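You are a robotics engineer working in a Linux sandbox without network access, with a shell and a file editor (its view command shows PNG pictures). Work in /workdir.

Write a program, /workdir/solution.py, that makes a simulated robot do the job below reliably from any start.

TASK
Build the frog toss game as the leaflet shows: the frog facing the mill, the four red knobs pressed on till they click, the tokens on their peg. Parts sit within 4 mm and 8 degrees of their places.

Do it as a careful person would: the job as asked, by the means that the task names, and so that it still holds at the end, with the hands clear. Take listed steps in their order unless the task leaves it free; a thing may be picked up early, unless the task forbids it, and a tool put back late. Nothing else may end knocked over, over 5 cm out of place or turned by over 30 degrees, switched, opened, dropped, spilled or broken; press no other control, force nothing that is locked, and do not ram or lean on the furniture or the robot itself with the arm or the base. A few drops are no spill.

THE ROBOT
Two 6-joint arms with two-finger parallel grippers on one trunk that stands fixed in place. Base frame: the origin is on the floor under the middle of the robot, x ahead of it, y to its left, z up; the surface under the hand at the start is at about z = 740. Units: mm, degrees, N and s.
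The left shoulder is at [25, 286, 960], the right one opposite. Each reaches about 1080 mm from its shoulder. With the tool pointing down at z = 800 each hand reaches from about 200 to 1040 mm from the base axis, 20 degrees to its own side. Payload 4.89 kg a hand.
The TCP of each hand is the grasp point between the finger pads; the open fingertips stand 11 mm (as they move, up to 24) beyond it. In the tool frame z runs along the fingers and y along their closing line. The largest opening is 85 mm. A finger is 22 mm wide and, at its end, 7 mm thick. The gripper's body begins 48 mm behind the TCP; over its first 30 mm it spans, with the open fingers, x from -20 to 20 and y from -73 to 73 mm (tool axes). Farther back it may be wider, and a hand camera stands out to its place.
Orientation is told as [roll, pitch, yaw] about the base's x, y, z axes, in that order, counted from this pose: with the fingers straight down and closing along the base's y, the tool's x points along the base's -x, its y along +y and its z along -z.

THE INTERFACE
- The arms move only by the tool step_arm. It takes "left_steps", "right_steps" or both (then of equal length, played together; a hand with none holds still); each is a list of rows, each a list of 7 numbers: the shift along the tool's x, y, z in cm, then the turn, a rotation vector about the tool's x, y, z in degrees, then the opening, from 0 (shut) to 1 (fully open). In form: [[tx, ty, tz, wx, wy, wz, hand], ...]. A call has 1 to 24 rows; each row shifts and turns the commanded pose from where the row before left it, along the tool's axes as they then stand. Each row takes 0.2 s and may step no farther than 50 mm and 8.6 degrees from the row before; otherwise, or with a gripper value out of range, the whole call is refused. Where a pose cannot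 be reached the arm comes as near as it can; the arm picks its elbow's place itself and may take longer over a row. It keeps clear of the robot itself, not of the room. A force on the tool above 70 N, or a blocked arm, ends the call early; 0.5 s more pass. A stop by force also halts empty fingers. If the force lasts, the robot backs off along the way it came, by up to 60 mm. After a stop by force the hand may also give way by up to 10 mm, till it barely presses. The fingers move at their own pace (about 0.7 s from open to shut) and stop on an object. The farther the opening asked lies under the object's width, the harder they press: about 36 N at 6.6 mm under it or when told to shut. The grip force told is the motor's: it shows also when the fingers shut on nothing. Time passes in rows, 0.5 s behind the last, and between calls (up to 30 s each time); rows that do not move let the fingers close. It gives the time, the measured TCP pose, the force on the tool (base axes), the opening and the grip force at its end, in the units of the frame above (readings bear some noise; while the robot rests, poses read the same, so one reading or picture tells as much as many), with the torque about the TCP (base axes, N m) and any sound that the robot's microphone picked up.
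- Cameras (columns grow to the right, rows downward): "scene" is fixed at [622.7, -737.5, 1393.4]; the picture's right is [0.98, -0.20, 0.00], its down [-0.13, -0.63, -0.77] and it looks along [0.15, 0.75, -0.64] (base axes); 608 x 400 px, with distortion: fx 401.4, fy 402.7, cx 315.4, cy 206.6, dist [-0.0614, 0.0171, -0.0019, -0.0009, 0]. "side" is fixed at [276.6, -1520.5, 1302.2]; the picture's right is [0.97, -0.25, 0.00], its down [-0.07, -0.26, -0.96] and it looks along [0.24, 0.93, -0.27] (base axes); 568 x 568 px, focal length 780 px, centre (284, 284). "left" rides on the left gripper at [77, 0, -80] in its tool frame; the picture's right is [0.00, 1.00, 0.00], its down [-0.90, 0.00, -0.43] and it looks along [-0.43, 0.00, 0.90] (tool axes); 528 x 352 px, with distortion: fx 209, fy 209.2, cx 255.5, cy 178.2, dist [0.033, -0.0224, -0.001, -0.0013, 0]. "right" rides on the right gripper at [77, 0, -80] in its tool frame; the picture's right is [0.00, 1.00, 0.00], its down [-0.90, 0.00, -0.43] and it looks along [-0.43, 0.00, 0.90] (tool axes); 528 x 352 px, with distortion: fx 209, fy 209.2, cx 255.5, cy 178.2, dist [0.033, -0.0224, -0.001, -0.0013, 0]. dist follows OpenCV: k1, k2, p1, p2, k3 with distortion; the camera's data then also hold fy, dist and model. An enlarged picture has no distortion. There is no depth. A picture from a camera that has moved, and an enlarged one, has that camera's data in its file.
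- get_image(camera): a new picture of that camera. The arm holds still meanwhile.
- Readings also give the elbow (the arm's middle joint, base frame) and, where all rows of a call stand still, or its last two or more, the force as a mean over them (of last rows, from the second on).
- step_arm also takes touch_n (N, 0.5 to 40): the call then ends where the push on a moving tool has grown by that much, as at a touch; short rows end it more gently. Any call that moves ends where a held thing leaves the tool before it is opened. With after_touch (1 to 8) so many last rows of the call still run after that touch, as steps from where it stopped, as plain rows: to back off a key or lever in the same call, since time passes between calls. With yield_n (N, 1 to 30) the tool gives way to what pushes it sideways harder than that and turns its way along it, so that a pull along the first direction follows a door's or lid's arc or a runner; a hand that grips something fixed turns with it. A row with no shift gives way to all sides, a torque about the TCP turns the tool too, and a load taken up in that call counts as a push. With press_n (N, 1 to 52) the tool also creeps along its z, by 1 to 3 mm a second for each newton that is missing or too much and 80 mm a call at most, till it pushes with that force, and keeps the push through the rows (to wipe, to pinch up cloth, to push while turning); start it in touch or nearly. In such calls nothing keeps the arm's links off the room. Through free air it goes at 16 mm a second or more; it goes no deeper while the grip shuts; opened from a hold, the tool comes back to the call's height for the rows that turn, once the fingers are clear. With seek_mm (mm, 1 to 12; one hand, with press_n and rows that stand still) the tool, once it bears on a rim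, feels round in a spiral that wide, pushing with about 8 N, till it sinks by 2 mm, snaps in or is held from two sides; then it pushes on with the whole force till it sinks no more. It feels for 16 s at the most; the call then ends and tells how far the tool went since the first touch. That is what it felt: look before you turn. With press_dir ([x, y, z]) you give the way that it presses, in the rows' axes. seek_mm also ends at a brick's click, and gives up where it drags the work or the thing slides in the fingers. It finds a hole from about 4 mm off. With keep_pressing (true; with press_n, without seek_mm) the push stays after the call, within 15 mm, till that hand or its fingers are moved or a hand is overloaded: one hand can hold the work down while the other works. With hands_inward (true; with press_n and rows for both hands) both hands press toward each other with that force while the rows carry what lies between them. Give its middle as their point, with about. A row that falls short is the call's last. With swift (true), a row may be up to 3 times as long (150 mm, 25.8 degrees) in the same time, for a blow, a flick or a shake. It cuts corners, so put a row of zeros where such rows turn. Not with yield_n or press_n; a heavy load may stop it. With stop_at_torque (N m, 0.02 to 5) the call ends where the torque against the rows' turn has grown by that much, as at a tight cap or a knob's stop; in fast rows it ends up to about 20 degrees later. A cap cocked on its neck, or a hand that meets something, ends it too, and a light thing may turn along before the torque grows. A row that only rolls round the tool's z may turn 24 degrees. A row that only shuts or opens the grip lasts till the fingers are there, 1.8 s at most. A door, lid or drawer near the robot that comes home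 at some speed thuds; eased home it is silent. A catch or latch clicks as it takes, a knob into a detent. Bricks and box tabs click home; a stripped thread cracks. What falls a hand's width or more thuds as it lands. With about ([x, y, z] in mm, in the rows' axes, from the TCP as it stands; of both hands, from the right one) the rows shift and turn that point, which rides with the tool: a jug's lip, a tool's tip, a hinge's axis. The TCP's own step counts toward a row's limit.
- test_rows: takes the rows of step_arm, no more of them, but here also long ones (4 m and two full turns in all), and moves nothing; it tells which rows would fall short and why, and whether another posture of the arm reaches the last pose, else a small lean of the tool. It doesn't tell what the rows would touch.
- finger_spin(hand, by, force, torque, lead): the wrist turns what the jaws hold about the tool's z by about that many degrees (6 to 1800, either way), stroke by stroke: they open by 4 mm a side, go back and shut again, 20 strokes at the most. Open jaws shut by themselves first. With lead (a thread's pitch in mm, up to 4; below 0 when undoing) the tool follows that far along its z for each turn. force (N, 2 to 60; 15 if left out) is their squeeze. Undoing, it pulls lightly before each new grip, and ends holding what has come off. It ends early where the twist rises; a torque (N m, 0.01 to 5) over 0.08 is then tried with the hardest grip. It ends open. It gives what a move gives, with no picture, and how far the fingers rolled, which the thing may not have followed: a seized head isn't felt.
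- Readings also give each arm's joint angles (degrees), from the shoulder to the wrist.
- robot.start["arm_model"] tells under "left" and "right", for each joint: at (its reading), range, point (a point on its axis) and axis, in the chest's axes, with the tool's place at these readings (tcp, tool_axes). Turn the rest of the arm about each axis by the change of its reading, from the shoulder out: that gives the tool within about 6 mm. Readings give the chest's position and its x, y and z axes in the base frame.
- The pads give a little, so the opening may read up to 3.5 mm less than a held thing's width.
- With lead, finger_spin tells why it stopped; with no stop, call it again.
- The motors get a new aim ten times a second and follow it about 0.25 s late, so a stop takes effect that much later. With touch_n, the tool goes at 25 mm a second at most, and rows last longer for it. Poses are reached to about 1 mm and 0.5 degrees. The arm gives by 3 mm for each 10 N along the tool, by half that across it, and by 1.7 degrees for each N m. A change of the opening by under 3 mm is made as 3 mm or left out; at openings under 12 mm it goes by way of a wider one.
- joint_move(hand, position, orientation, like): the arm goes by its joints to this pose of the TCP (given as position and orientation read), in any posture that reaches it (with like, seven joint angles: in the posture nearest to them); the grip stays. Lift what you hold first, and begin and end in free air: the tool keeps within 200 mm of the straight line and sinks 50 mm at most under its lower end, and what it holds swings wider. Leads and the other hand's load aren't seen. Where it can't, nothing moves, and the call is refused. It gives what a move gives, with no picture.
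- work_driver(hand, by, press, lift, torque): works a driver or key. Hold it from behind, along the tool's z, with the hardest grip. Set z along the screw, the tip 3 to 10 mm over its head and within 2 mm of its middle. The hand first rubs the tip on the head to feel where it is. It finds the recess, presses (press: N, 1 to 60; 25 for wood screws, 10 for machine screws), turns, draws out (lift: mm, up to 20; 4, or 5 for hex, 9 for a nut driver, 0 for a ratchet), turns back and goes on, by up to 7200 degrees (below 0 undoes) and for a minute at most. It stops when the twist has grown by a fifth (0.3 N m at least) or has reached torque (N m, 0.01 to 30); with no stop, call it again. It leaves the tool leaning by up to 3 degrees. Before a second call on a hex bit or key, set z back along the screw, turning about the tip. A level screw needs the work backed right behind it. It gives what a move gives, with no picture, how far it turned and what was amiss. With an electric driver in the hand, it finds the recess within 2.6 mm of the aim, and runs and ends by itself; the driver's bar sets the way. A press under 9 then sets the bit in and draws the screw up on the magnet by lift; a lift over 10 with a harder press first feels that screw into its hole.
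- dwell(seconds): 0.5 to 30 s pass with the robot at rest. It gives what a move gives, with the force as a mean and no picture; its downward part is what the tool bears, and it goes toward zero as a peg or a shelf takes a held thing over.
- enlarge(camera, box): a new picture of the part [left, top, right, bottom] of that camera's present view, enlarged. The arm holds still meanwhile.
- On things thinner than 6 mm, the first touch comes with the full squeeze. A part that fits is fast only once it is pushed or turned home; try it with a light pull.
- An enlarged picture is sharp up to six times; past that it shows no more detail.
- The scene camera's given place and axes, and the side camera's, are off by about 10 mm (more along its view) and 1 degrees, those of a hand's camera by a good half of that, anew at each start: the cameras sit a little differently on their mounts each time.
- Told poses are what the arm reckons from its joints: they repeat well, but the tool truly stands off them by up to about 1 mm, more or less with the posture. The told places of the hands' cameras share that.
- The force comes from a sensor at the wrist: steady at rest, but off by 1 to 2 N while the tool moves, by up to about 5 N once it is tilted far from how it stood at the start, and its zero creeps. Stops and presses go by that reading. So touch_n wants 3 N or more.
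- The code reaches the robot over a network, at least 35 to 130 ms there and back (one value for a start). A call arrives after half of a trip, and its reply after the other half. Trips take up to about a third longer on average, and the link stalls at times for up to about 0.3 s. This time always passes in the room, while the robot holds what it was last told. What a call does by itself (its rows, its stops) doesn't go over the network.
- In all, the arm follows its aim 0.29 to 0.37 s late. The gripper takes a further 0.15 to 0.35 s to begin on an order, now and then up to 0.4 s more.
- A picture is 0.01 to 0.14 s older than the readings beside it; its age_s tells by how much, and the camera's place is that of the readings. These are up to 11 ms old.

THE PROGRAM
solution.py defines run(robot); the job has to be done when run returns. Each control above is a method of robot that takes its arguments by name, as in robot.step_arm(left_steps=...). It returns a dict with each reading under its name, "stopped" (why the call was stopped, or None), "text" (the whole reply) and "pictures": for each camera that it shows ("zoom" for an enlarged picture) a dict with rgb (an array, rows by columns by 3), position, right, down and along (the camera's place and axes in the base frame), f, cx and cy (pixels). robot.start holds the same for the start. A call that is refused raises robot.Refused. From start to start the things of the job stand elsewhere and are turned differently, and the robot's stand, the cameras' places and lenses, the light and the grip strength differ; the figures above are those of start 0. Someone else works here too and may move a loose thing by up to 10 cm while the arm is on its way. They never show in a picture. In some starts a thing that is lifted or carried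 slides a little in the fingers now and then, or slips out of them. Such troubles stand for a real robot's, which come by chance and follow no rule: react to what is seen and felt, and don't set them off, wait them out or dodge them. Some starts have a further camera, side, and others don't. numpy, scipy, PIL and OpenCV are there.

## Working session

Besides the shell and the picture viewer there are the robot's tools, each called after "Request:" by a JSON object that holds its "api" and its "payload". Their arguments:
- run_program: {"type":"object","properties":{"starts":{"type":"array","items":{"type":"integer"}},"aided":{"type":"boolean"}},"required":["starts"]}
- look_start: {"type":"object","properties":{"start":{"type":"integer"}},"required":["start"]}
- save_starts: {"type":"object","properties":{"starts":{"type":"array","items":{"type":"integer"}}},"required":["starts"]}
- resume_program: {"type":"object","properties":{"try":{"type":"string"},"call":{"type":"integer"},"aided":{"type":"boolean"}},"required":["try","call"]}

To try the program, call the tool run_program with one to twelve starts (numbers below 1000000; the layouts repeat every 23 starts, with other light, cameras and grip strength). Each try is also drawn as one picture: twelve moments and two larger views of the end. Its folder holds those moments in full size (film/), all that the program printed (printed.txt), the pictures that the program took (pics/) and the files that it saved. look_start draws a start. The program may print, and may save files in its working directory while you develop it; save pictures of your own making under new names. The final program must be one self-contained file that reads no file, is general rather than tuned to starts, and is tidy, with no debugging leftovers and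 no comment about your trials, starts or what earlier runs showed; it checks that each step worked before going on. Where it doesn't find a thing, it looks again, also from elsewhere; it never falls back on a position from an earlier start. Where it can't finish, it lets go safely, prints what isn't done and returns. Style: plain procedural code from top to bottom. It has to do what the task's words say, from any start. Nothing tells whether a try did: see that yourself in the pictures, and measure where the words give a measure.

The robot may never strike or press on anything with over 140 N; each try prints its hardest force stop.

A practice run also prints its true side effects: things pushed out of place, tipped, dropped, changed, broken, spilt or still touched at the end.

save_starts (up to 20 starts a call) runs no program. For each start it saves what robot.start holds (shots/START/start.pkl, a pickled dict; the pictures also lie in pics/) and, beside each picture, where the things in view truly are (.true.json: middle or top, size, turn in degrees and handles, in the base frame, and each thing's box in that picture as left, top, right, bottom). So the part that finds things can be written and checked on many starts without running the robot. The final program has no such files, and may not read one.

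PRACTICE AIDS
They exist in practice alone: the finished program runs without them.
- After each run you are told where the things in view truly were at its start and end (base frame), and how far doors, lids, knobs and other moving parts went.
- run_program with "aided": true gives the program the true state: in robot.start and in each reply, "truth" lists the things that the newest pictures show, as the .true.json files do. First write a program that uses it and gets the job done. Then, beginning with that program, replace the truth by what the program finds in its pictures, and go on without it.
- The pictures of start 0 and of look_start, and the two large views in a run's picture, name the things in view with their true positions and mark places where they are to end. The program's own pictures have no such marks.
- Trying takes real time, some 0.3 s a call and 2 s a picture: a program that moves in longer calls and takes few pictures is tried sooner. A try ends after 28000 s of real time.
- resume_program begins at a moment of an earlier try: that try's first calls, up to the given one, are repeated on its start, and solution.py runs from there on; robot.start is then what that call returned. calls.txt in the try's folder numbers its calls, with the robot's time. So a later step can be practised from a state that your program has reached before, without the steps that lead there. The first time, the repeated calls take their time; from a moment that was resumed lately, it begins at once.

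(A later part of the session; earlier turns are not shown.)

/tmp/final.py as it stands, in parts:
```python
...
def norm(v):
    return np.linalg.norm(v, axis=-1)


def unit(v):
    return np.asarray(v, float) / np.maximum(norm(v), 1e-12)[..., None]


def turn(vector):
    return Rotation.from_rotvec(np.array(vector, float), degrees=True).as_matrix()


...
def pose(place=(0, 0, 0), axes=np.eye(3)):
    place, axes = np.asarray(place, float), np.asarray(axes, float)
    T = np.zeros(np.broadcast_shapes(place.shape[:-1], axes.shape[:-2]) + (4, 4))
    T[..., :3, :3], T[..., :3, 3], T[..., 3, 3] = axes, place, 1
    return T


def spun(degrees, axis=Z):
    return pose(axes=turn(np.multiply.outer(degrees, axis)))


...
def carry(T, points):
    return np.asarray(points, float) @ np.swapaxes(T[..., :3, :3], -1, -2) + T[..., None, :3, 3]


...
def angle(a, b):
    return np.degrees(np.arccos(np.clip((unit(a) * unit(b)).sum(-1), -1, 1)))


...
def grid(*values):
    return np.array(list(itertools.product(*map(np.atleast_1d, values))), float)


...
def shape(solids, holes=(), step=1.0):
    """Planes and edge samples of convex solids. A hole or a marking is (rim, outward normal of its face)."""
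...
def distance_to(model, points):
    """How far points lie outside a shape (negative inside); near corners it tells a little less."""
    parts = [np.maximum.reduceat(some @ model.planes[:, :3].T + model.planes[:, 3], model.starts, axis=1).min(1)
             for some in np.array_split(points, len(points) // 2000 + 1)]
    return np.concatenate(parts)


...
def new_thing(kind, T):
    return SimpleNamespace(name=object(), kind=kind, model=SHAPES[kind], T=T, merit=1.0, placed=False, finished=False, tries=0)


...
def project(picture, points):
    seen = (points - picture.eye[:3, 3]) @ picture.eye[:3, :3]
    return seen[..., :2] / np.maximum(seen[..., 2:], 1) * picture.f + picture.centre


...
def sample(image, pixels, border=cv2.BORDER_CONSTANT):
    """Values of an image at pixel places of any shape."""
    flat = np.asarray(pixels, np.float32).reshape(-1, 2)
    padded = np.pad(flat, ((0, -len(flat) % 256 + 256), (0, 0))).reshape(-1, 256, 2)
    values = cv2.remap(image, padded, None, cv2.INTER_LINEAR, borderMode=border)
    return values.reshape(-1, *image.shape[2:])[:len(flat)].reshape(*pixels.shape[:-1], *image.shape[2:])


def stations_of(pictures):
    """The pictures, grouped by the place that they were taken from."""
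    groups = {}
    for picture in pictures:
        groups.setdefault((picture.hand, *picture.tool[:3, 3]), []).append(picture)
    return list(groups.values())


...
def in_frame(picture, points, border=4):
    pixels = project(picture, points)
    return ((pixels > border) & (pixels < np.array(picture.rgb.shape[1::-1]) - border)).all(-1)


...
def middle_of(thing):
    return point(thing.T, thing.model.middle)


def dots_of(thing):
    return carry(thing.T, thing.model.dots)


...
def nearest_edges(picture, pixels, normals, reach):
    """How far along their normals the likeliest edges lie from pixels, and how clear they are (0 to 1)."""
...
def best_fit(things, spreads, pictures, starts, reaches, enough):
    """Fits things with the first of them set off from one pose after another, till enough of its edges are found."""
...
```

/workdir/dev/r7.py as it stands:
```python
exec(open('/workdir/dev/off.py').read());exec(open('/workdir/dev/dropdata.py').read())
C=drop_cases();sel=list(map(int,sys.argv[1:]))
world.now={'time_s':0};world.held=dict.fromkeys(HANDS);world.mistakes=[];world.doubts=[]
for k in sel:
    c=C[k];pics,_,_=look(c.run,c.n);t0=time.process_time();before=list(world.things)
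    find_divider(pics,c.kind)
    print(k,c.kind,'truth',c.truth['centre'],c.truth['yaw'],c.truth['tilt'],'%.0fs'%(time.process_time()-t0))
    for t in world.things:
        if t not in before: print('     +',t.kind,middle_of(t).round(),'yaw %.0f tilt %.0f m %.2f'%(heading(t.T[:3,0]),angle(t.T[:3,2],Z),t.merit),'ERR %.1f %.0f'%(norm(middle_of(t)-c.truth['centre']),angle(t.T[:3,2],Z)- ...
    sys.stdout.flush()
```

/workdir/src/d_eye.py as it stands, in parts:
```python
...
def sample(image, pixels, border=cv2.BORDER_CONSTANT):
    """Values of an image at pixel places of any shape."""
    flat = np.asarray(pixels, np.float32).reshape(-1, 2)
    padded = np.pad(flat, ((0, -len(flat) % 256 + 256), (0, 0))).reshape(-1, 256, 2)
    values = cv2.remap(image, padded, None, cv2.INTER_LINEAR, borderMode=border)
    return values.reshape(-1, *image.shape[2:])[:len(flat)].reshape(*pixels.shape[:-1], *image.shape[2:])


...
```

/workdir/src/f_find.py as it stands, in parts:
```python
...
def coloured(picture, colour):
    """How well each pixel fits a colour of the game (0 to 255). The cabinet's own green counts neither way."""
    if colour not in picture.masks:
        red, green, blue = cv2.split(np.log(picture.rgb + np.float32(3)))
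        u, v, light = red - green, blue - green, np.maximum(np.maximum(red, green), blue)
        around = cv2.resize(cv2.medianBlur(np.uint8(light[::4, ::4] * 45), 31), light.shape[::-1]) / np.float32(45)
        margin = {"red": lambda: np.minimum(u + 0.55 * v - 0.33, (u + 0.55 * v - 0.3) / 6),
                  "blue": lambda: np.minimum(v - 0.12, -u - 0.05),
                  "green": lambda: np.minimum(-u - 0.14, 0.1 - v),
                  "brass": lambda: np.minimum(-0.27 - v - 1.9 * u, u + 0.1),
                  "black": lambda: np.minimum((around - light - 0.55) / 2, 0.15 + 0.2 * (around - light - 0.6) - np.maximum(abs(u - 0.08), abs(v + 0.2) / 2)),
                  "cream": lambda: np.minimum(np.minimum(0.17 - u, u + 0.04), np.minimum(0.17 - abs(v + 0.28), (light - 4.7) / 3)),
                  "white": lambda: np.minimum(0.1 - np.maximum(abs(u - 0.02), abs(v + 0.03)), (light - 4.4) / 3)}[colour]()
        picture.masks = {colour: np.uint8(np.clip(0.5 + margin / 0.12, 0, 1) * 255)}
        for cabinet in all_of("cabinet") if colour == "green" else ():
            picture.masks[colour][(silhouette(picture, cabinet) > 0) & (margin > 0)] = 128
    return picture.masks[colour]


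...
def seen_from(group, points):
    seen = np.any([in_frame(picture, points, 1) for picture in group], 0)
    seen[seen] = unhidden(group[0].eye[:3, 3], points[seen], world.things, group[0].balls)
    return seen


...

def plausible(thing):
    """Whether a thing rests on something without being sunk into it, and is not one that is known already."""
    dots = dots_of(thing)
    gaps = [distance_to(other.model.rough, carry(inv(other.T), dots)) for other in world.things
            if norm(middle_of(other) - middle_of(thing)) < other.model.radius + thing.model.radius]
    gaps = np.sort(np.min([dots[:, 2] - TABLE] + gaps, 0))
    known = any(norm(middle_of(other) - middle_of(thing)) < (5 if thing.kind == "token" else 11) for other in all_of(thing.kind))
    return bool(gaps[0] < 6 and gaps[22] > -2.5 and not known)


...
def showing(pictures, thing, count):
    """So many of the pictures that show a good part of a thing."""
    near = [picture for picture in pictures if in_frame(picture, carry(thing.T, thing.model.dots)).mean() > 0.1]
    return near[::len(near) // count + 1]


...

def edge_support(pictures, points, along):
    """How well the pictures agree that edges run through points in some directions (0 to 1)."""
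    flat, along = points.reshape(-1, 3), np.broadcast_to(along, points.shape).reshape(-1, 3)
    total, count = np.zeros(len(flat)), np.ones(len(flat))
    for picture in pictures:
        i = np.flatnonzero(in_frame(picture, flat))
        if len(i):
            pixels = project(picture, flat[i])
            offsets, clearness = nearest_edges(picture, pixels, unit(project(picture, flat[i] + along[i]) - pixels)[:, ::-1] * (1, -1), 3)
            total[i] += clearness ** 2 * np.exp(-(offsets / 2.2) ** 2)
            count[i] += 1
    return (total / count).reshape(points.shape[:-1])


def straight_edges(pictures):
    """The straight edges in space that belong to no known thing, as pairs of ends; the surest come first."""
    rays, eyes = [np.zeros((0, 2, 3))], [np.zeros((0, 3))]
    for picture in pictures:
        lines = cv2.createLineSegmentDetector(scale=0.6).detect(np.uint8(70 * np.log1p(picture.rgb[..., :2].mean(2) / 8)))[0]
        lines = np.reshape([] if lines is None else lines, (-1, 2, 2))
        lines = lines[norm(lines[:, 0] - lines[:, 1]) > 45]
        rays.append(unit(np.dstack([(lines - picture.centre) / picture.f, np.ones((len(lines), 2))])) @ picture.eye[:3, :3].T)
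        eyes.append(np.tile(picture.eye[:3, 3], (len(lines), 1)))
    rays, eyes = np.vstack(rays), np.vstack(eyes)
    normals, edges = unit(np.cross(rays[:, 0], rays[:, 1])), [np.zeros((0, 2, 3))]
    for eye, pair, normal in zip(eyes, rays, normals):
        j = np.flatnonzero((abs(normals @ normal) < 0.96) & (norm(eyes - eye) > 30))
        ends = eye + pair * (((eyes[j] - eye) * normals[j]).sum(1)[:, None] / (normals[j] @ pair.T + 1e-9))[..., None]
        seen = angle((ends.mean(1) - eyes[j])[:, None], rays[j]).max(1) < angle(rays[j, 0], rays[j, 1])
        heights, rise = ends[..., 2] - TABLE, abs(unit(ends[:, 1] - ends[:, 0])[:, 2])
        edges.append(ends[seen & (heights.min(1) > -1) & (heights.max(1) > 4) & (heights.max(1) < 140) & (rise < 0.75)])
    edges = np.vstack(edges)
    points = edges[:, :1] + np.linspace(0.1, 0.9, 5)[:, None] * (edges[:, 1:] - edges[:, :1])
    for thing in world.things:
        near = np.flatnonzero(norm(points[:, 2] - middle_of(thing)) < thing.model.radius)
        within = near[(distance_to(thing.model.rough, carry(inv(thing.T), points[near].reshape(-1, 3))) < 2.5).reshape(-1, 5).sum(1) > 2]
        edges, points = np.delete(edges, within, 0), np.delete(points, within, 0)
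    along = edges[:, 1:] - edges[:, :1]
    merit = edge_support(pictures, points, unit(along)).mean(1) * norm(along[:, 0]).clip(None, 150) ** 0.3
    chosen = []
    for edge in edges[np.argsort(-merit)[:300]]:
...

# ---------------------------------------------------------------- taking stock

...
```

View /workdir/m.png

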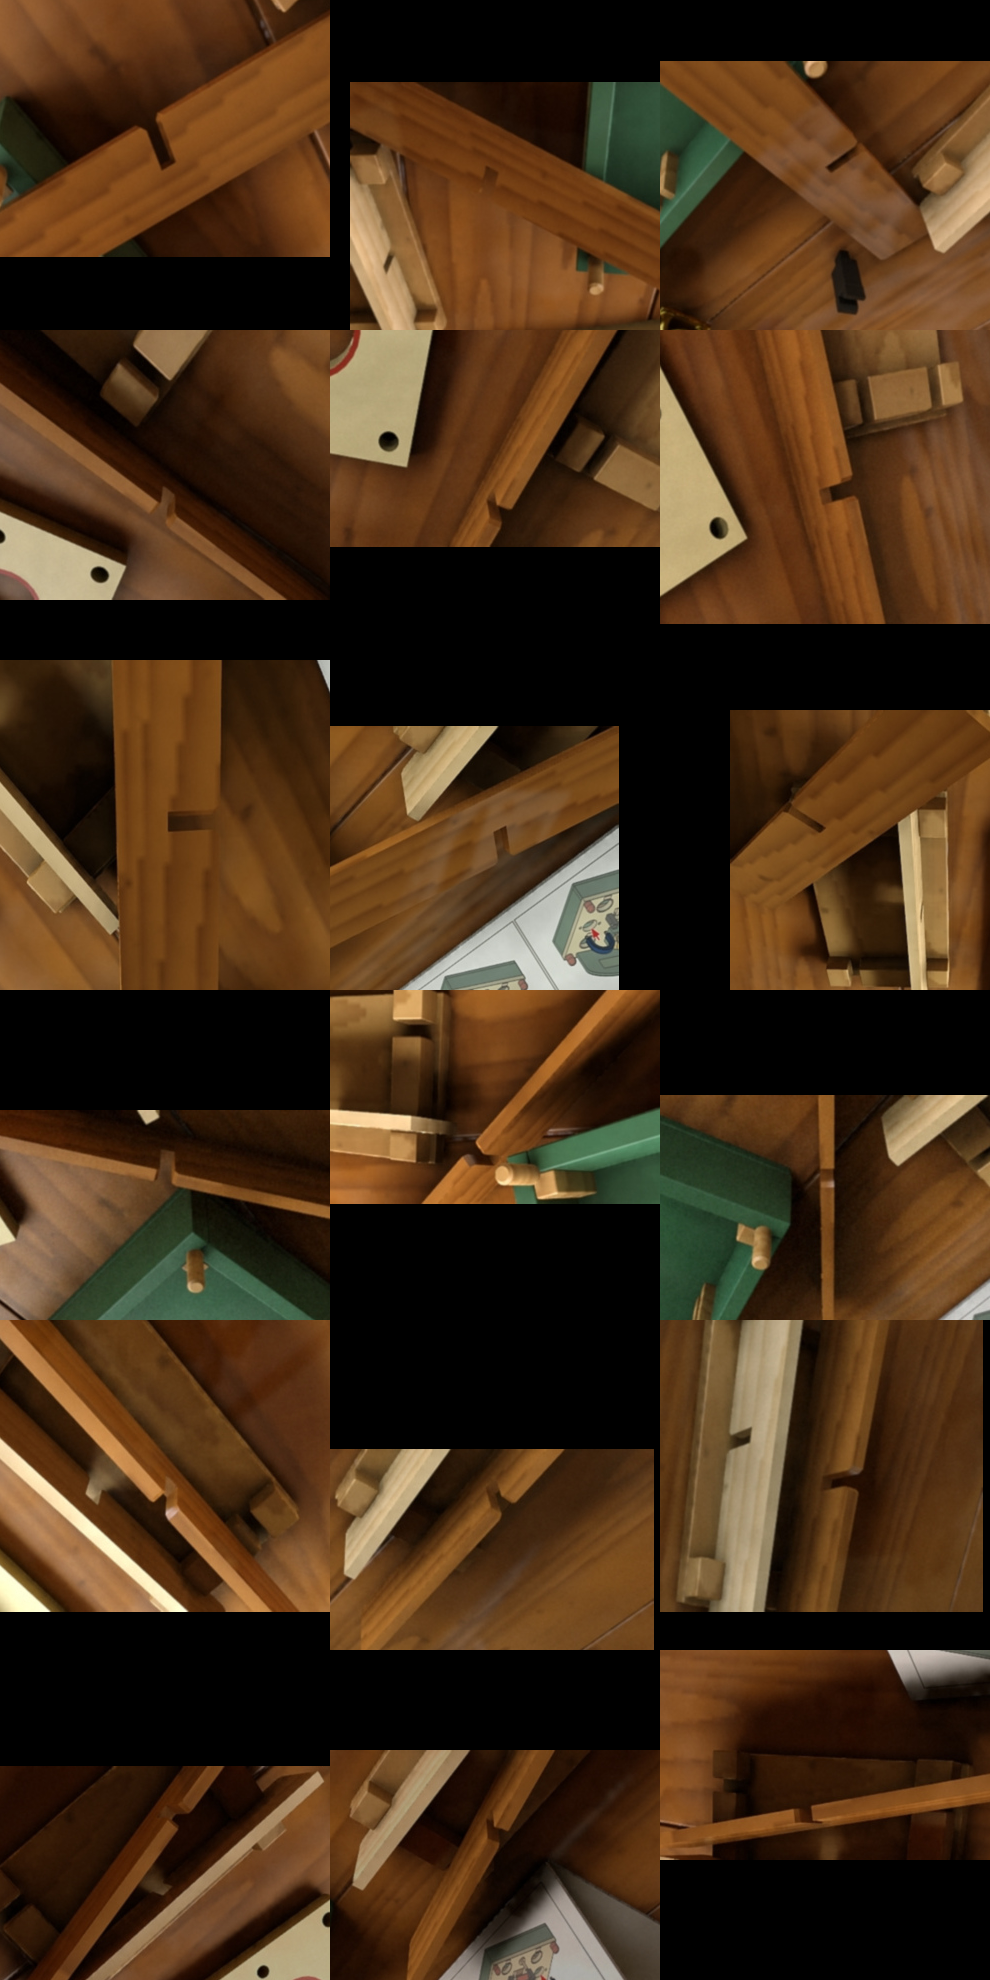

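```bash
cd /workdir; python - <<'E'
p='src/f_find.py';s=open(p).read()
a=s.index("def edge_support(");b=s.index("# ---------------------------------------------------------------- taking stock")
s=s[:a]+'''def edge_support(pictures, points, along):
    """How well the pictures agree that edges run through points in some directions (0 to 1)."""
    flat, along = points.reshape(-1, 3), np.broadcast_to(along, points.shape).reshape(-1, 3)
    total, count = np.zeros(len(flat)), np.zeros(len(flat))
    for group in stations_of(pictures):
        unseen = np.ones(len(flat), bool)
        for picture in group:
            i = np.flatnonzero(unseen & in_frame(picture, flat))
            pixels, unseen[i] = project(picture, flat[i]), False
            offsets, clearness = nearest_edges(picture, pixels, unit(project(picture, flat[i] + along[i]) - pixels)[:, ::-1] * (1, -1), 3)
            total[i] += np.minimum(2 * clearness, 1) ** 2 * np.exp(-(offsets / 2.2) ** 2)
        count += ~unseen
    return (total / np.maximum(count, 5)).reshape(points.shape[:-1])


def straight_edges(pictures):
    """Straight edges in space that belong neither to the table nor to a known thing, as pairs of ends; the surest come first."""
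    rays, eyes, edges = [np.zeros((0, 2, 3))], [np.zeros((0, 3))], []
    for picture in pictures:
        lines = cv2.createLineSegmentDetector(scale=0.6).detect(np.uint8(70 * np.log1p(picture.rgb[..., :2].mean(2) / 8)))[0]
        lines = np.reshape([] if lines is None else lines, (-1, 2, 2))
        lines = lines[norm(lines[:, 0] - lines[:, 1]) > 45]
        rays.append(unit(np.dstack([(lines - picture.centre) / picture.f, np.ones((len(lines), 2))])) @ picture.eye[:3, :3].T)
        eyes.append(np.tile(picture.eye[:3, 3], (len(lines), 1)))
    rays, eyes = np.vstack(rays), np.vstack(eyes)
    normals = unit(np.cross(rays[:, 0], rays[:, 1]))
    for eye, pair, normal in zip(eyes, rays, normals):
        j = np.flatnonzero((abs(normals @ normal) < 0.96) & (norm(eyes - eye) > 30))
        ends = eye + pair * (((eyes[j] - eye) * normals[j]).sum(1)[:, None] / (normals[j] @ pair.T + 1e-9))[..., None]
        shared = angle((ends.mean(1) - eyes[j])[:, None], rays[j]).max(1) < angle(rays[j, 0], rays[j, 1])
        edges.append(ends[shared & (abs(ends[..., 2] - TABLE - 70).max(1) < 73)])
    owner, edges = np.repeat(np.arange(len(edges)), list(map(len, edges))), np.vstack([np.zeros((0, 2, 3)), *edges])
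    along = edges[:, 1:] - edges[:, :1]
    points = edges[:, :1] + np.linspace(0.1, 0.9, 5)[:, None] * along
    supports, chosen = edge_support(pictures, points, unit(along)).mean(1), []
    best = np.argsort(-supports)[np.unique(owner[np.argsort(-supports)], return_index=True)[1]]
    for k in best[np.argsort(-(supports * norm(along[:, 0]).clip(None, 100) ** 0.3)[best])]:
        if len(chosen) < 12 and np.median(clearance(points[k], world.things)) > 2.5:
            chosen += [edges[k]] if all(norm(np.cross(edges[k] - a, unit(b - a))).max() > 3 for a, b in chosen) else []
    return chosen


def planks_along(pictures, model, start, end):
    """Poses for the middle of a plank that has a long edge through two points, with how well its other edges are borne out."""
    (length, _, width), along = model.high - model.low, unit(end - start)
    asides = turn(np.arange(0, 360, 3)[:, None] * along) @ unit(np.cross(along, Z))
    supports = edge_support(pictures, np.linspace(start, end, 9) + width * asides[:, None], along).mean(1)
    peaks = np.flatnonzero(supports == ndimage.maximum_filter1d(supports, 7, mode="wrap"))
    steps, span = (start + end) / 2 + np.arange(-length, length, 1.5)[:, None] * along, int(round(length / 1.5))
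    guesses = []
    for aside in asides[peaks[np.argsort(-supports[peaks])[:3]]]:
        ends = edge_support(pictures, steps[:, None] + np.linspace(0.15, 0.85, 5)[:, None] * width * aside, aside).mean(1)
        sides = edge_support(pictures, steps[:, None] + np.outer((0, width), aside), along).mean(1).cumsum()
        scores = ndimage.uniform_filter1d(ends[:-span] + ends[span:] + 5 * (sides[span:] - sides[:-span]) / span, 2)
        guesses.append((scores.max(), pose(steps[scores.argmax()] + (length * along + width * aside) / 2, np.c_[along, np.cross(aside, along), aside])))
    return guesses


def find_divider(pictures, kind):
    """Adds a divider that lies or leans anywhere, if the pictures show it."""
    model, results = SHAPES[kind], []
    guesses = [guess for edge in straight_edges(pictures) for guess in planks_along(pictures, model, *edge)]
    faces = np.array([pose(Y * 3), pose(Y * -3), spun(9, X), spun(-9, X)]) @ pose(-model.middle)
    notch = grid((-3.35, 3.35), (-3, 3), np.arange(4, 15, 2) + 20 * (kind == "long divider"))
    for score, T in sorted(guesses, key=lambda guess: -guess[0])[:8]:
        thing = new_thing(kind, T @ faces[0])
        views = showing(pictures, thing, 14)
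        best_fit([thing], [LOOSE], views, T @ faces, (3, 1.5), 0.8)
        ways = thing.T @ pose(model.middle) @ spun(np.array([0, 180]), X) @ pose(-model.middle)
        notched = [edge_support(pictures, carry(way, notch), way[:3, 2]).mean() for way in ways]
        thing.T = ways[np.argmax(notched)]
        found = fit([thing], [LOOSE], views, 1.5)[0]
        thing.merit = found + score / 12 + np.ptp(notched) / 2 - 0.15 * sum(norm(middle_of(thing) - other) < 20 for other in world.mistakes)
        print('   %.2f %.2f %s %.2f'%(score,found,np.round(notched,2),thing.merit),middle_of(thing).round(),plausible(thing)) if found>.55 else 0  # dev
        results += [thing] if found > 0.6 and thing.merit > 0.9 and plausible(thing) else []
    world.things += sorted(results, key=lambda thing: -thing.merit)[:1]


'''+s[b:]
old=s[s.index("def plausible(thing):"):s.index("    known = any(norm(middle_of(other)")]
s=s.replace(old,'''def clearance(points, things):
    """How far each of some points stays from the table and from things."""
    gaps = [distance_to(thing.model.rough, carry(inv(thing.T), points)) for thing in things
            if norm(middle_of(thing) - points).min() < thing.model.radius + 10]
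    return np.min([points[:, 2] - TABLE] + gaps, 0)


def plausible(thing):
    """Whether a thing rests on something without being sunk into it, and is not one that is known already."""
    gaps = np.sort(clearance(dots_of(thing), world.things))
''')
s=s.replace("    padded = np.pad(flat","    padded = np.pad(flat")
open(p,'w').write(s)
E
export OMP_NUM_THREADS=1; (python dev/r7.py 0 1 3 4 6 7 9 10 > /tmp/a.txt 2>&1 & python dev/r7.py 12 13 15 16 18 19 21 22 > /tmp/b.txt 2>&1; wait); cat /tmp/a.txt /tmp/b.txt | sed 's/np.float64//g' | head -150
```

```text
   4.81 0.70 [0.43 0.18] 1.22 [861. 220. 781.] True
   4.23 0.55 [0.33 0.36] 0.92 [857. 216. 768.] True
0 long divider truth [859.0, 221.0, 779.0] 167.0 95 6s
     + long divider [861. 220. 781.] yaw -13 tilt 95 m 1.22 ERR 2.7 0
   5.63 0.83 [0.03 0.65] 1.60 [774. 155. 780.] True
   5.14 0.83 [0.65 0.03] 1.57 [774. 155. 780.] True
   4.91 0.67 [0.17 0.21] 1.10 [878. 217. 773.] True
   4.46 0.67 [0.21 0.19] 1.06 [877. 217. 774.] True
   4.36 0.62 [0.18 0.17] 0.99 [882. 216. 772.] True
1 short divider truth [774.0, 154.0, 779.0] -43.0 105 7s
     + short divider [774. 155. 780.] yaw -43 tilt 104 m 1.60 ERR 1.2 -1
   5.36 0.97 [0.18 0.58] 1.61 [649. 124. 790.] True
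   5.05 0.58 [0.46 0.53] 1.04 [739. -69. 753.] False
   4.81 0.97 [0.18 0.59] 1.57 [649. 124. 790.] True
3 short divider truth [650.0, 123.0, 789.0] -178.0 15 8s
     + short divider [649. 124. 790.] yaw 2 tilt 15 m 1.61 ERR 1.1 0
   5.29 0.85 [0.47 0.81] 1.46 [812. 317. 759.] True
   5.16 0.55 [0.42 0.5 ] 1.02 [988. 155. 733.] False
   4.66 0.81 [0.47 0.19] 1.34 [993. 226. 767.] True
4 long divider truth [812.0, 317.0, 759.0] -93.0 0 6s
     + long divider [812. 317. 759.] yaw 87 tilt 0 m 1.46 ERR 0.3 0
   5.36 0.83 [0.62 0.17] 1.50 [956. 360. 780.] True
   5.05 0.82 [0.16 0.62] 1.47 [956. 360. 780.] True
   4.70 0.82 [0.17 0.62] 1.44 [956. 360. 780.] True
   4.63 0.63 [0.13 0.17] 1.04 [1041.  274.  750.] False
6 long divider truth [956.0, 360.0, 780.0] -124.0 90 6s
     + long divider [956. 360. 780.] yaw -124 tilt 90 m 1.50 ERR 0.7 -0
   5.52 0.96 [0.14 0.51] 1.61 [856. 338. 795.] True
   5.24 0.79 [0.17 0.19] 1.24 [947. 344. 788.] True
   5.12 0.96 [0.53 0.13] 1.59 [856. 338. 795.] True
   4.82 0.96 [0.14 0.52] 1.55 [856. 338. 795.] True
   4.69 0.79 [0.19 0.16] 1.19 [947. 344. 788.] True
   4.56 0.79 [0.19 0.16] 1.18 [947. 344. 788.] True
7 short divider truth [856.0, 339.0, 794.0] -83.0 16 6s
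     + short divider [856. 338. 795.] yaw 97 tilt 16 m 1.61 ERR 1.1 0
   5.10 0.78 [0.43 0.77] 1.37 [855. 274. 759.] True
   4.98 0.61 [0.56 0.55] 1.04 [856. 271. 763.] True
9 long divider truth [855.0, 274.0, 759.0] -50.0 0 6s
     + long divider [855. 274. 759.] yaw 130 tilt 0 m 1.37 ERR 0.4 0
   5.11 0.94 [0.55 0.11] 1.59 [800. 244. 804.] True
   4.72 0.55 [0.49 0.45] 0.97 [819. 257. 810.] True
   4.70 0.94 [0.11 0.54] 1.55 [800. 244. 804.] True
10 short divider truth [800.0, 244.0, 803.0] -81.0 33 6s
     + short divider [800. 244. 804.] yaw -81 tilt 33 m 1.59 ERR 0.7 -0
   5.05 0.86 [0.4  0.77] 1.47 [868. 429. 779.] True
   4.93 0.83 [0.43 0.7 ] 1.37 [868. 429. 779.] True
   4.56 0.59 [0.27 0.25] 0.98 [823. 454. 768.] True
   4.10 0.87 [0.77 0.4 ] 1.39 [868. 429. 779.] True
12 long divider truth [868.0, 428.0, 779.0] -85.0 0 6s
     + long divider [868. 429. 779.] yaw 95 tilt 0 m 1.47 ERR 0.6 0
   5.00 0.88 [0.22 0.59] 1.49 [756. 278. 760.] True
   4.52 0.66 [0.34 0.48] 1.11 [755. 279. 760.] True
   4.34 0.85 [0.2  0.17] 1.23 [870. 409. 779.] True
   4.28 0.78 [0.07 0.21] 1.21 [987. 215. 767.] True
13 short divider truth [757.0, 278.0, 759.0] -136.0 0 6s
     + short divider [756. 278. 760.] yaw 44 tilt 0 m 1.49 ERR 0.9 0
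   5.11 0.65 [0.11 0.3 ] 1.16 [991. 178. 757.] True
   4.97 0.59 [0.41 0.29] 1.06 [978. 176. 762.] True
   4.94 0.61 [0.42 0.6 ] 1.11 [749.  -7. 763.] True
   4.70 0.87 [0.43 0.53] 1.31 [737.  12. 758.] True
   4.70 0.57 [0.48 0.61] 1.03 [748.  -9. 760.] True
   4.61 0.66 [0.46 0.42] 1.06 [737.   2. 758.] True
15 short divider truth [744.0, 130.0, 788.0] 0.0 14 7s
     + short divider [737.  12. 758.] yaw -1 tilt 8 m 1.31 ERR 122.2 -6
   5.15 0.65 [0.43 0.69] 1.21 [993. 220. 745.] False
   4.73 0.65 [0.44 0.62] 1.14 [986. 252. 744.] False
   4.60 0.56 [0.31 0.38] 0.98 [971. 205. 758.] True
   4.56 0.90 [0.57 0.12] 1.50 [715. 188. 798.] True
   4.29 0.66 [0.42 0.45] 1.03 [833. 131. 766.] False
16 long divider truth [716.0, 188.0, 797.0] -116.0 106 7s
     + long divider [715. 188. 798.] yaw 64 tilt 105 m 1.50 ERR 1.4 -1
   5.75 0.85 [0.04 0.68] 1.65 [809. 421. 743.] True
   5.61 0.86 [0.66 0.04] 1.63 [809. 421. 743.] True
   4.35 0.86 [0.66 0.04] 1.53 [809. 421. 743.] True
18 short divider truth [809.0, 422.0, 743.0] -48.0 90 7s
     + short divider [809. 421. 743.] yaw -48 tilt 90 m 1.65 ERR 0.7 0
   5.35 0.72 [0.67 0.76] 1.22 [973. 165. 744.] False
   5.17 0.97 [0.43 0.8 ] 1.59 [754. 238. 790.] True
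   4.86 0.96 [0.43 0.76] 1.53 [754. 238. 790.] True
   4.81 0.75 [0.1  0.05] 1.18 [822. 407. 742.] True
   4.77 0.96 [0.8  0.42] 1.55 [754. 238. 790.] True
   4.67 0.69 [0.65 0.8 ] 1.15 [973. 184. 745.] False
19 long divider truth [755.0, 239.0, 790.0] 7.0 13 7s
     + long divider [754. 238. 790.] yaw -173 tilt 13 m 1.59 ERR 1.4 -0
   5.15 0.85 [0.45 0.78] 1.45 [936. 413. 779.] True
   4.73 0.87 [0.78 0.42] 1.44 [936. 413. 779.] True
   4.49 0.86 [0.42 0.78] 1.42 [936. 413. 779.] True
   4.19 0.58 [0.5  0.36] 1.00 [945. 390. 779.] True
21 long divider truth [936.0, 414.0, 779.0] -76.0 0 6s
     + long divider [936. 413. 779.] yaw -76 tilt 0 m 1.45 ERR 0.8 0
   5.31 0.87 [0.77 0.03] 1.68 [824. 256. 783.] True
   4.65 0.87 [0.03 0.74] 1.61 [824. 256. 783.] True
   4.53 0.63 [0.39 0.42] 1.03 [916. 166. 778.] True
   4.48 0.88 [0.17 0.47] 1.41 [1031.  140.  767.] True
   4.44 0.56 [0.48 0.49] 0.94 [901. 163. 775.] True
   4.31 0.63 [0.34 0.37] 1.01 [723. 202. 748.] False
22 short divider truth [824.0, 257.0, 783.0] -127.0 77 7s
     + short divider [824. 256. 783.] yaw 53 tilt 78 m 1.68 ERR 0.8 1
```

```bash
cd /workdir; python - <<'E'
p='src/f_find.py';s=open(p).read()
s=s.replace('''                  "white": lambda''','''                  "wood": lambda: np.minimum(u - 0.05, -0.14 - v),
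                  "white": lambda''')
s=s.replace('''        guesses.append((scores.max(), pose(steps[scores.argmax()] + (length * along + width * aside) / 2, np.c_[along, np.cross(aside, along), aside])))
''','''        T = pose(steps[scores.argmax()] + (length * along + width * aside) / 2, np.c_[along, np.cross(aside, along), aside])
        guesses.append((scores.max() + 2 * wooden(pictures, carry(T, grid(np.linspace(-0.45, 0.45, 10) * length, 0, (-12, 0, 12)))), T))
''')
s=s.replace('''def planks_along(''','''def wooden(pictures, points):
    """How much wood the stations show at some points, as far as they see them (0 to 1)."""
    total, count = 0, 0
    for group in stations_of(pictures):
        seen = points[seen_from(group, points)]
        total += np.max([sample(coloured(picture, "wood"), project(picture, seen)) for picture in group], 0).sum() / 255
        count += len(seen)
    return total / max(count, 4 * len(points))


def planks_along(''')
s=s.replace('''key=lambda guess: -guess[0])[:8]:
        thing = new_thing(kind, T @ faces[0])''','''key=lambda guess: -guess[0])[:12]:
        thing = new_thing(kind, T @ faces[0])''')
s=s.replace("thing.merit = found + score / 12 + np.ptp(notched) / 2 -","thing.merit = found + score / 6 + np.ptp(notched) / 2 - 1 -").replace("found > 0.6 and thing.merit > 0.9 and","found > 0.6 and thing.merit > 0.8 and")
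open(p,'w').write(s)
E
export OMP_NUM_THREADS=1; (python dev/r7.py 0 1 3 4 6 7 9 10 > /tmp/a.txt 2>&1 & python dev/r7.py 12 13 15 16 18 19 21 22 > /tmp/b.txt 2>&1; wait); cat /tmp/a.txt /tmp/b.txt | sed 's/np.float64//g' | grep -v False| awk '/truth|\+/ || $(NF-4)>0.72 || $(NF-5)>0.72' | head -150
```

```text
   6.81 0.70 [0.43 0.18] 0.95 [861. 220. 781.] True
0 long divider truth [859.0, 221.0, 779.0] 167.0 95 10s
     + long divider [861. 220. 781.] yaw -13 tilt 95 m 0.95 ERR 2.7 0
   7.48 0.83 [0.03 0.65] 1.38 [774. 155. 780.] True
   6.98 0.83 [0.65 0.03] 1.30 [774. 155. 780.] True
   6.91 0.67 [0.17 0.21] 0.84 [878. 217. 773.] True
   6.46 0.67 [0.21 0.19] 0.76 [877. 217. 774.] True
1 short divider truth [774.0, 154.0, 779.0] -43.0 105 11s
     + short divider [774. 155. 780.] yaw -43 tilt 104 m 1.38 ERR 1.2 -1
   7.34 0.97 [0.18 0.58] 1.39 [649. 124. 790.] True
   6.75 0.97 [0.18 0.59] 1.30 [649. 124. 790.] True
3 short divider truth [650.0, 123.0, 789.0] -178.0 15 11s
     + short divider [649. 124. 790.] yaw 2 tilt 15 m 1.39 ERR 1.1 0
   7.29 0.85 [0.47 0.81] 1.23 [812. 317. 759.] True
4 long divider truth [812.0, 317.0, 759.0] -93.0 0 9s
     + long divider [812. 317. 759.] yaw 87 tilt 0 m 1.23 ERR 0.3 0
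   7.36 0.83 [0.62 0.17] 1.28 [956. 360. 780.] True
   7.05 0.82 [0.16 0.62] 1.23 [956. 360. 780.] True
   6.70 0.82 [0.17 0.62] 1.16 [956. 360. 780.] True
6 long divider truth [956.0, 360.0, 780.0] -124.0 90 9s
     + long divider [956. 360. 780.] yaw -124 tilt 90 m 1.28 ERR 0.7 -0
   7.52 0.96 [0.14 0.51] 1.40 [856. 338. 795.] True
   7.24 0.79 [0.17 0.19] 1.01 [947. 344. 788.] True
   7.12 0.96 [0.53 0.13] 1.34 [856. 338. 795.] True
   6.82 0.96 [0.14 0.52] 1.29 [856. 338. 795.] True
   6.69 0.79 [0.19 0.16] 0.92 [947. 344. 788.] True
   6.56 0.79 [0.19 0.16] 0.89 [947. 344. 788.] True
7 short divider truth [856.0, 339.0, 794.0] -83.0 16 10s
     + short divider [856. 338. 795.] yaw 97 tilt 16 m 1.40 ERR 1.1 0
   7.09 0.78 [0.43 0.77] 1.13 [855. 274. 759.] True
   6.98 0.61 [0.56 0.55] 0.78 [856. 271. 763.] True
   5.98 0.74 [0.43 0.7 ] 0.87 [855. 274. 759.] True
9 long divider truth [855.0, 274.0, 759.0] -50.0 0 9s
     + long divider [855. 274. 759.] yaw 130 tilt 0 m 1.13 ERR 0.4 0
   7.11 0.94 [0.55 0.11] 1.35 [800. 244. 804.] True
   6.70 0.94 [0.11 0.54] 1.27 [800. 244. 804.] True
   5.94 0.94 [0.12 0.52] 1.14 [800. 244. 804.] True
10 short divider truth [800.0, 244.0, 803.0] -81.0 33 8s
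     + short divider [800. 244. 804.] yaw -81 tilt 33 m 1.35 ERR 0.7 -0
   7.05 0.86 [0.4  0.77] 1.23 [868. 429. 779.] True
   6.93 0.83 [0.43 0.7 ] 1.12 [868. 429. 779.] True
   6.10 0.87 [0.77 0.4 ] 1.07 [868. 429. 779.] True
12 long divider truth [868.0, 428.0, 779.0] -85.0 0 9s
     + long divider [868. 429. 779.] yaw 95 tilt 0 m 1.23 ERR 0.6 0
   6.99 0.88 [0.22 0.59] 1.23 [756. 278. 760.] True
   6.49 0.66 [0.34 0.48] 0.81 [755. 279. 760.] True
   6.31 0.85 [0.2  0.17] 0.92 [870. 409. 779.] True
   6.00 0.88 [0.22 0.59] 1.07 [756. 278. 760.] True
   5.98 0.79 [0.18 0.2 ] 0.79 [869. 407. 780.] True
13 short divider truth [757.0, 278.0, 759.0] -136.0 0 9s
     + short divider [756. 278. 760.] yaw 44 tilt 0 m 1.23 ERR 0.9 0
   6.54 0.61 [0.42 0.6 ] 0.79 [749.  -7. 763.] True
   6.03 0.96 [0.19 0.47] 1.10 [744. 131. 789.] True
15 short divider truth [744.0, 130.0, 788.0] 0.0 14 9s
     + short divider [744. 131. 789.] yaw 180 tilt 14 m 1.10 ERR 1.2 0
   6.14 0.90 [0.57 0.12] 1.15 [715. 188. 798.] True
   5.51 0.90 [0.57 0.13] 1.04 [715. 188. 798.] True
16 long divider truth [716.0, 188.0, 797.0] -116.0 106 10s
     + long divider [715. 188. 798.] yaw 64 tilt 105 m 1.15 ERR 1.4 -1
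   7.75 0.85 [0.04 0.68] 1.46 [809. 421. 743.] True
   7.61 0.86 [0.66 0.04] 1.43 [809. 421. 743.] True
   6.35 0.86 [0.66 0.04] 1.22 [809. 421. 743.] True
18 short divider truth [809.0, 422.0, 743.0] -48.0 90 9s
     + short divider [809. 421. 743.] yaw -48 tilt 90 m 1.46 ERR 0.7 0
   7.03 0.97 [0.43 0.8 ] 1.33 [754. 238. 790.] True
   6.84 0.96 [0.43 0.76] 1.27 [754. 238. 790.] True
   6.74 0.75 [0.1  0.05] 0.90 [822. 407. 742.] True
   6.69 0.96 [0.8  0.42] 1.27 [754. 238. 790.] True
   6.01 0.96 [0.8  0.41] 1.16 [754. 238. 790.] True
   6.00 0.97 [0.8  0.43] 1.16 [754. 238. 790.] True
19 long divider truth [755.0, 239.0, 790.0] 7.0 13 8s
     + long divider [754. 238. 790.] yaw -173 tilt 13 m 1.33 ERR 1.4 -0
   7.15 0.85 [0.45 0.78] 1.21 [936. 413. 779.] True
   6.72 0.87 [0.78 0.42] 1.17 [936. 413. 779.] True
   6.48 0.86 [0.42 0.78] 1.13 [936. 413. 779.] True
21 long divider truth [936.0, 414.0, 779.0] -76.0 0 8s
     + long divider [936. 413. 779.] yaw -76 tilt 0 m 1.21 ERR 0.8 0
   7.15 0.87 [0.77 0.03] 1.43 [824. 256. 783.] True
   6.48 0.87 [0.03 0.74] 1.31 [824. 256. 783.] True
   5.52 0.81 [0.21 0.18] 0.74 [941. 394. 779.] True
   4.80 0.88 [0.17 0.47] 0.83 [1031.  140.  767.] True
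22 short divider truth [824.0, 257.0, 783.0] -127.0 77 9s
     + short divider [824. 256. 783.] yaw 53 tilt 78 m 1.43 ERR 0.8 1
```

```bash
cd /workdir; ls; wc -l src/*; cat dev/final.py; cat dev/sol_main.py; cat dev/harness.py; cat dev/build.py
```

```text
bak
dev
m.png
m2.png
pics
runs
shots
solution.py
src
start0
tab.py
   184 src/a_base.py
   219 src/b_parts.py
   115 src/c_arm.py
   119 src/d_eye.py
   157 src/e_fit.py
   468 src/f_find.py
   284 src/g_plan.py
   453 src/h_act.py
   157 src/i_task.py
  2156 total
"""writes the self-contained program"""
import sys,ast;sys.path.insert(0,'/workdir/dev');import build
out=[l for l in build.source().split('\n') if not (l.strip().startswith(('note(','show(','checkpoint(')) or l.rstrip().endswith('# dev'))]
s='\n'.join(out).replace('except (Trouble, world.robot.Refused) as trouble:','except (Trouble, world.robot.Refused):')
ast.parse(s);open(sys.argv[1] if len(sys.argv)>1 else '/workdir/solution.py','w').write(s);print(len(out),'lines')
import sys; sys.path.insert(0,'/workdir/dev')
import build as B_; exec(compile(B_.source(),'program','exec')); exec(open('/workdir/dev/harness.py').read())
RESUME=None
# dev helpers, executed in the program's namespace
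import pickle,os,time,resource,sys
np.set_printoptions(suppress=True,precision=2,linewidth=200)
def delta(A,B,thing=None,frame=None):
    c=thing.model.middle if thing else np.zeros(3);R=np.eye(3) if frame is None else frame[:3,:3]
    return '[%5.2f %5.2f %5.2f |%5.2f %5.2f %5.2f]'%(*((point(B,c)-point(A,c))@R),*(turn_of(B[:3,:3]@A[:3,:3].T)@R))
SHOWN=[0]
def show(pictures,things,label):
    SHOWN[0]+=1
    P=[{'blurred':True}|{k:(cv2.imencode('.jpg',v[...,::-1],[cv2.IMWRITE_JPEG_QUALITY,96,cv2.IMWRITE_JPEG_SAMPLING_FACTOR,cv2.IMWRITE_JPEG_SAMPLING_FACTOR_444])[1] if k=='rgb' else v) for k,v in vars(p).items() if k not in('soft','masks')} for p in pictures]
    W=list(world.things)+[t for t in things if not any(t is u for u in world.things)]
    pickle.dump((P,[{k:v for k,v in vars(t).items() if k not in('model','name')} for t in W],[[i for i,u in enumerate(W) if u is t][0] for t in things],label),open('v%03d.pkl'%SHOWN[0],'wb'))
    log('         (v%d: %d)'%(SHOWN[0],len(P)))
class Counted:
    def __init__(s,robot,n=0): s.r=robot;s.n=n;s.start=robot.start;s.Refused=robot.Refused
    def __getattr__(s,k):
        def f(**a):
            s.n+=1;r=getattr(s.r,k)(**a)
            for l in r['text'].split('\n'):
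                if 'sound' in l.lower() or 'heard' in l.lower(): log('   SOUND',s.n,l)
            return r
        return f
def checkpoint(label=''):
    T=[{k:v for k,v in vars(t).items() if k not in('model','name')} for t in world.things]
    held={h:[i for i,t in enumerate(world.things) if t is p] for h,p in world.held.items()}
    rest={k:v for k,v in vars(world).items() if k not in('robot','now','things','held','log','logs','notes','pictures')}
    pickle.dump((T,held,rest,world.robot.n),open('ck%d.pkl'%world.robot.n,'wb'));log('--- call',world.robot.n,'cpu %.0f mem %.0f'%(time.process_time(),resource.getrusage(0).ru_maxrss/1e3))
def restore(robot,f):
    T,held,rest,n=pickle.load(open('/workdir/runs/'+f,'rb'));vars(world).update(rest);world.things=[]
    for d in T:
        t=new_thing(d['kind'],d['T']);vars(t).update(d);world.things.append(t)
    world.held={h:world.things[i[0]] if i else None for h,i in held.items()};world.robot=Counted(robot,n);world.now=robot.start;pass
    for k,v in dict(mistakes=[],snaps=0).items(): vars(world).setdefault(k,v)
    for t in world.things:
        if hasattr(t,'clicked'): t.finished=t.placed and (t.kind!='knob' or t.clicked)
    if not hasattr(world,'aim'): world.aim={h:tool(h) for h in HANDS}
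def remarks():
    return ' / '.join(l for l in world.now['text'].split('\n') if not l.startswith(('left_','right_','chest','time_s','left joints','right joints')))

def note(*words):
    log("%5.0f"%world.now["time_s"],*words)
    if words[0]=='TROUBLE': TROUBLES.append('%.0f %s'%(world.now["time_s"],str(words[1])[:70]))
TROUBLES=[];LOG=[None];RESUME=None
def log(*words):
    print(*words,file=LOG[0] or sys.stdout,flush=True)
def finish():
    print('calls',world.robot.n,'cpu %.0f mem %.0f'%(time.process_time(),resource.getrusage(0).ru_maxrss/1e3),len(TROUBLES),'troubles:','; '.join(TROUBLES[:8]))
def meddle(hand,path): return path
def begin(robot):
    world.robot=Counted(robot);LOG[0]=open('log.txt','w')
    if RESUME: restore(robot,RESUME)
import sys,glob
def source(names=None):
    return ''.join(open(f).read() for f in sorted(glob.glob('/workdir/src/*.py')) if names is None or f.split('/')[-1][0] in names)
```

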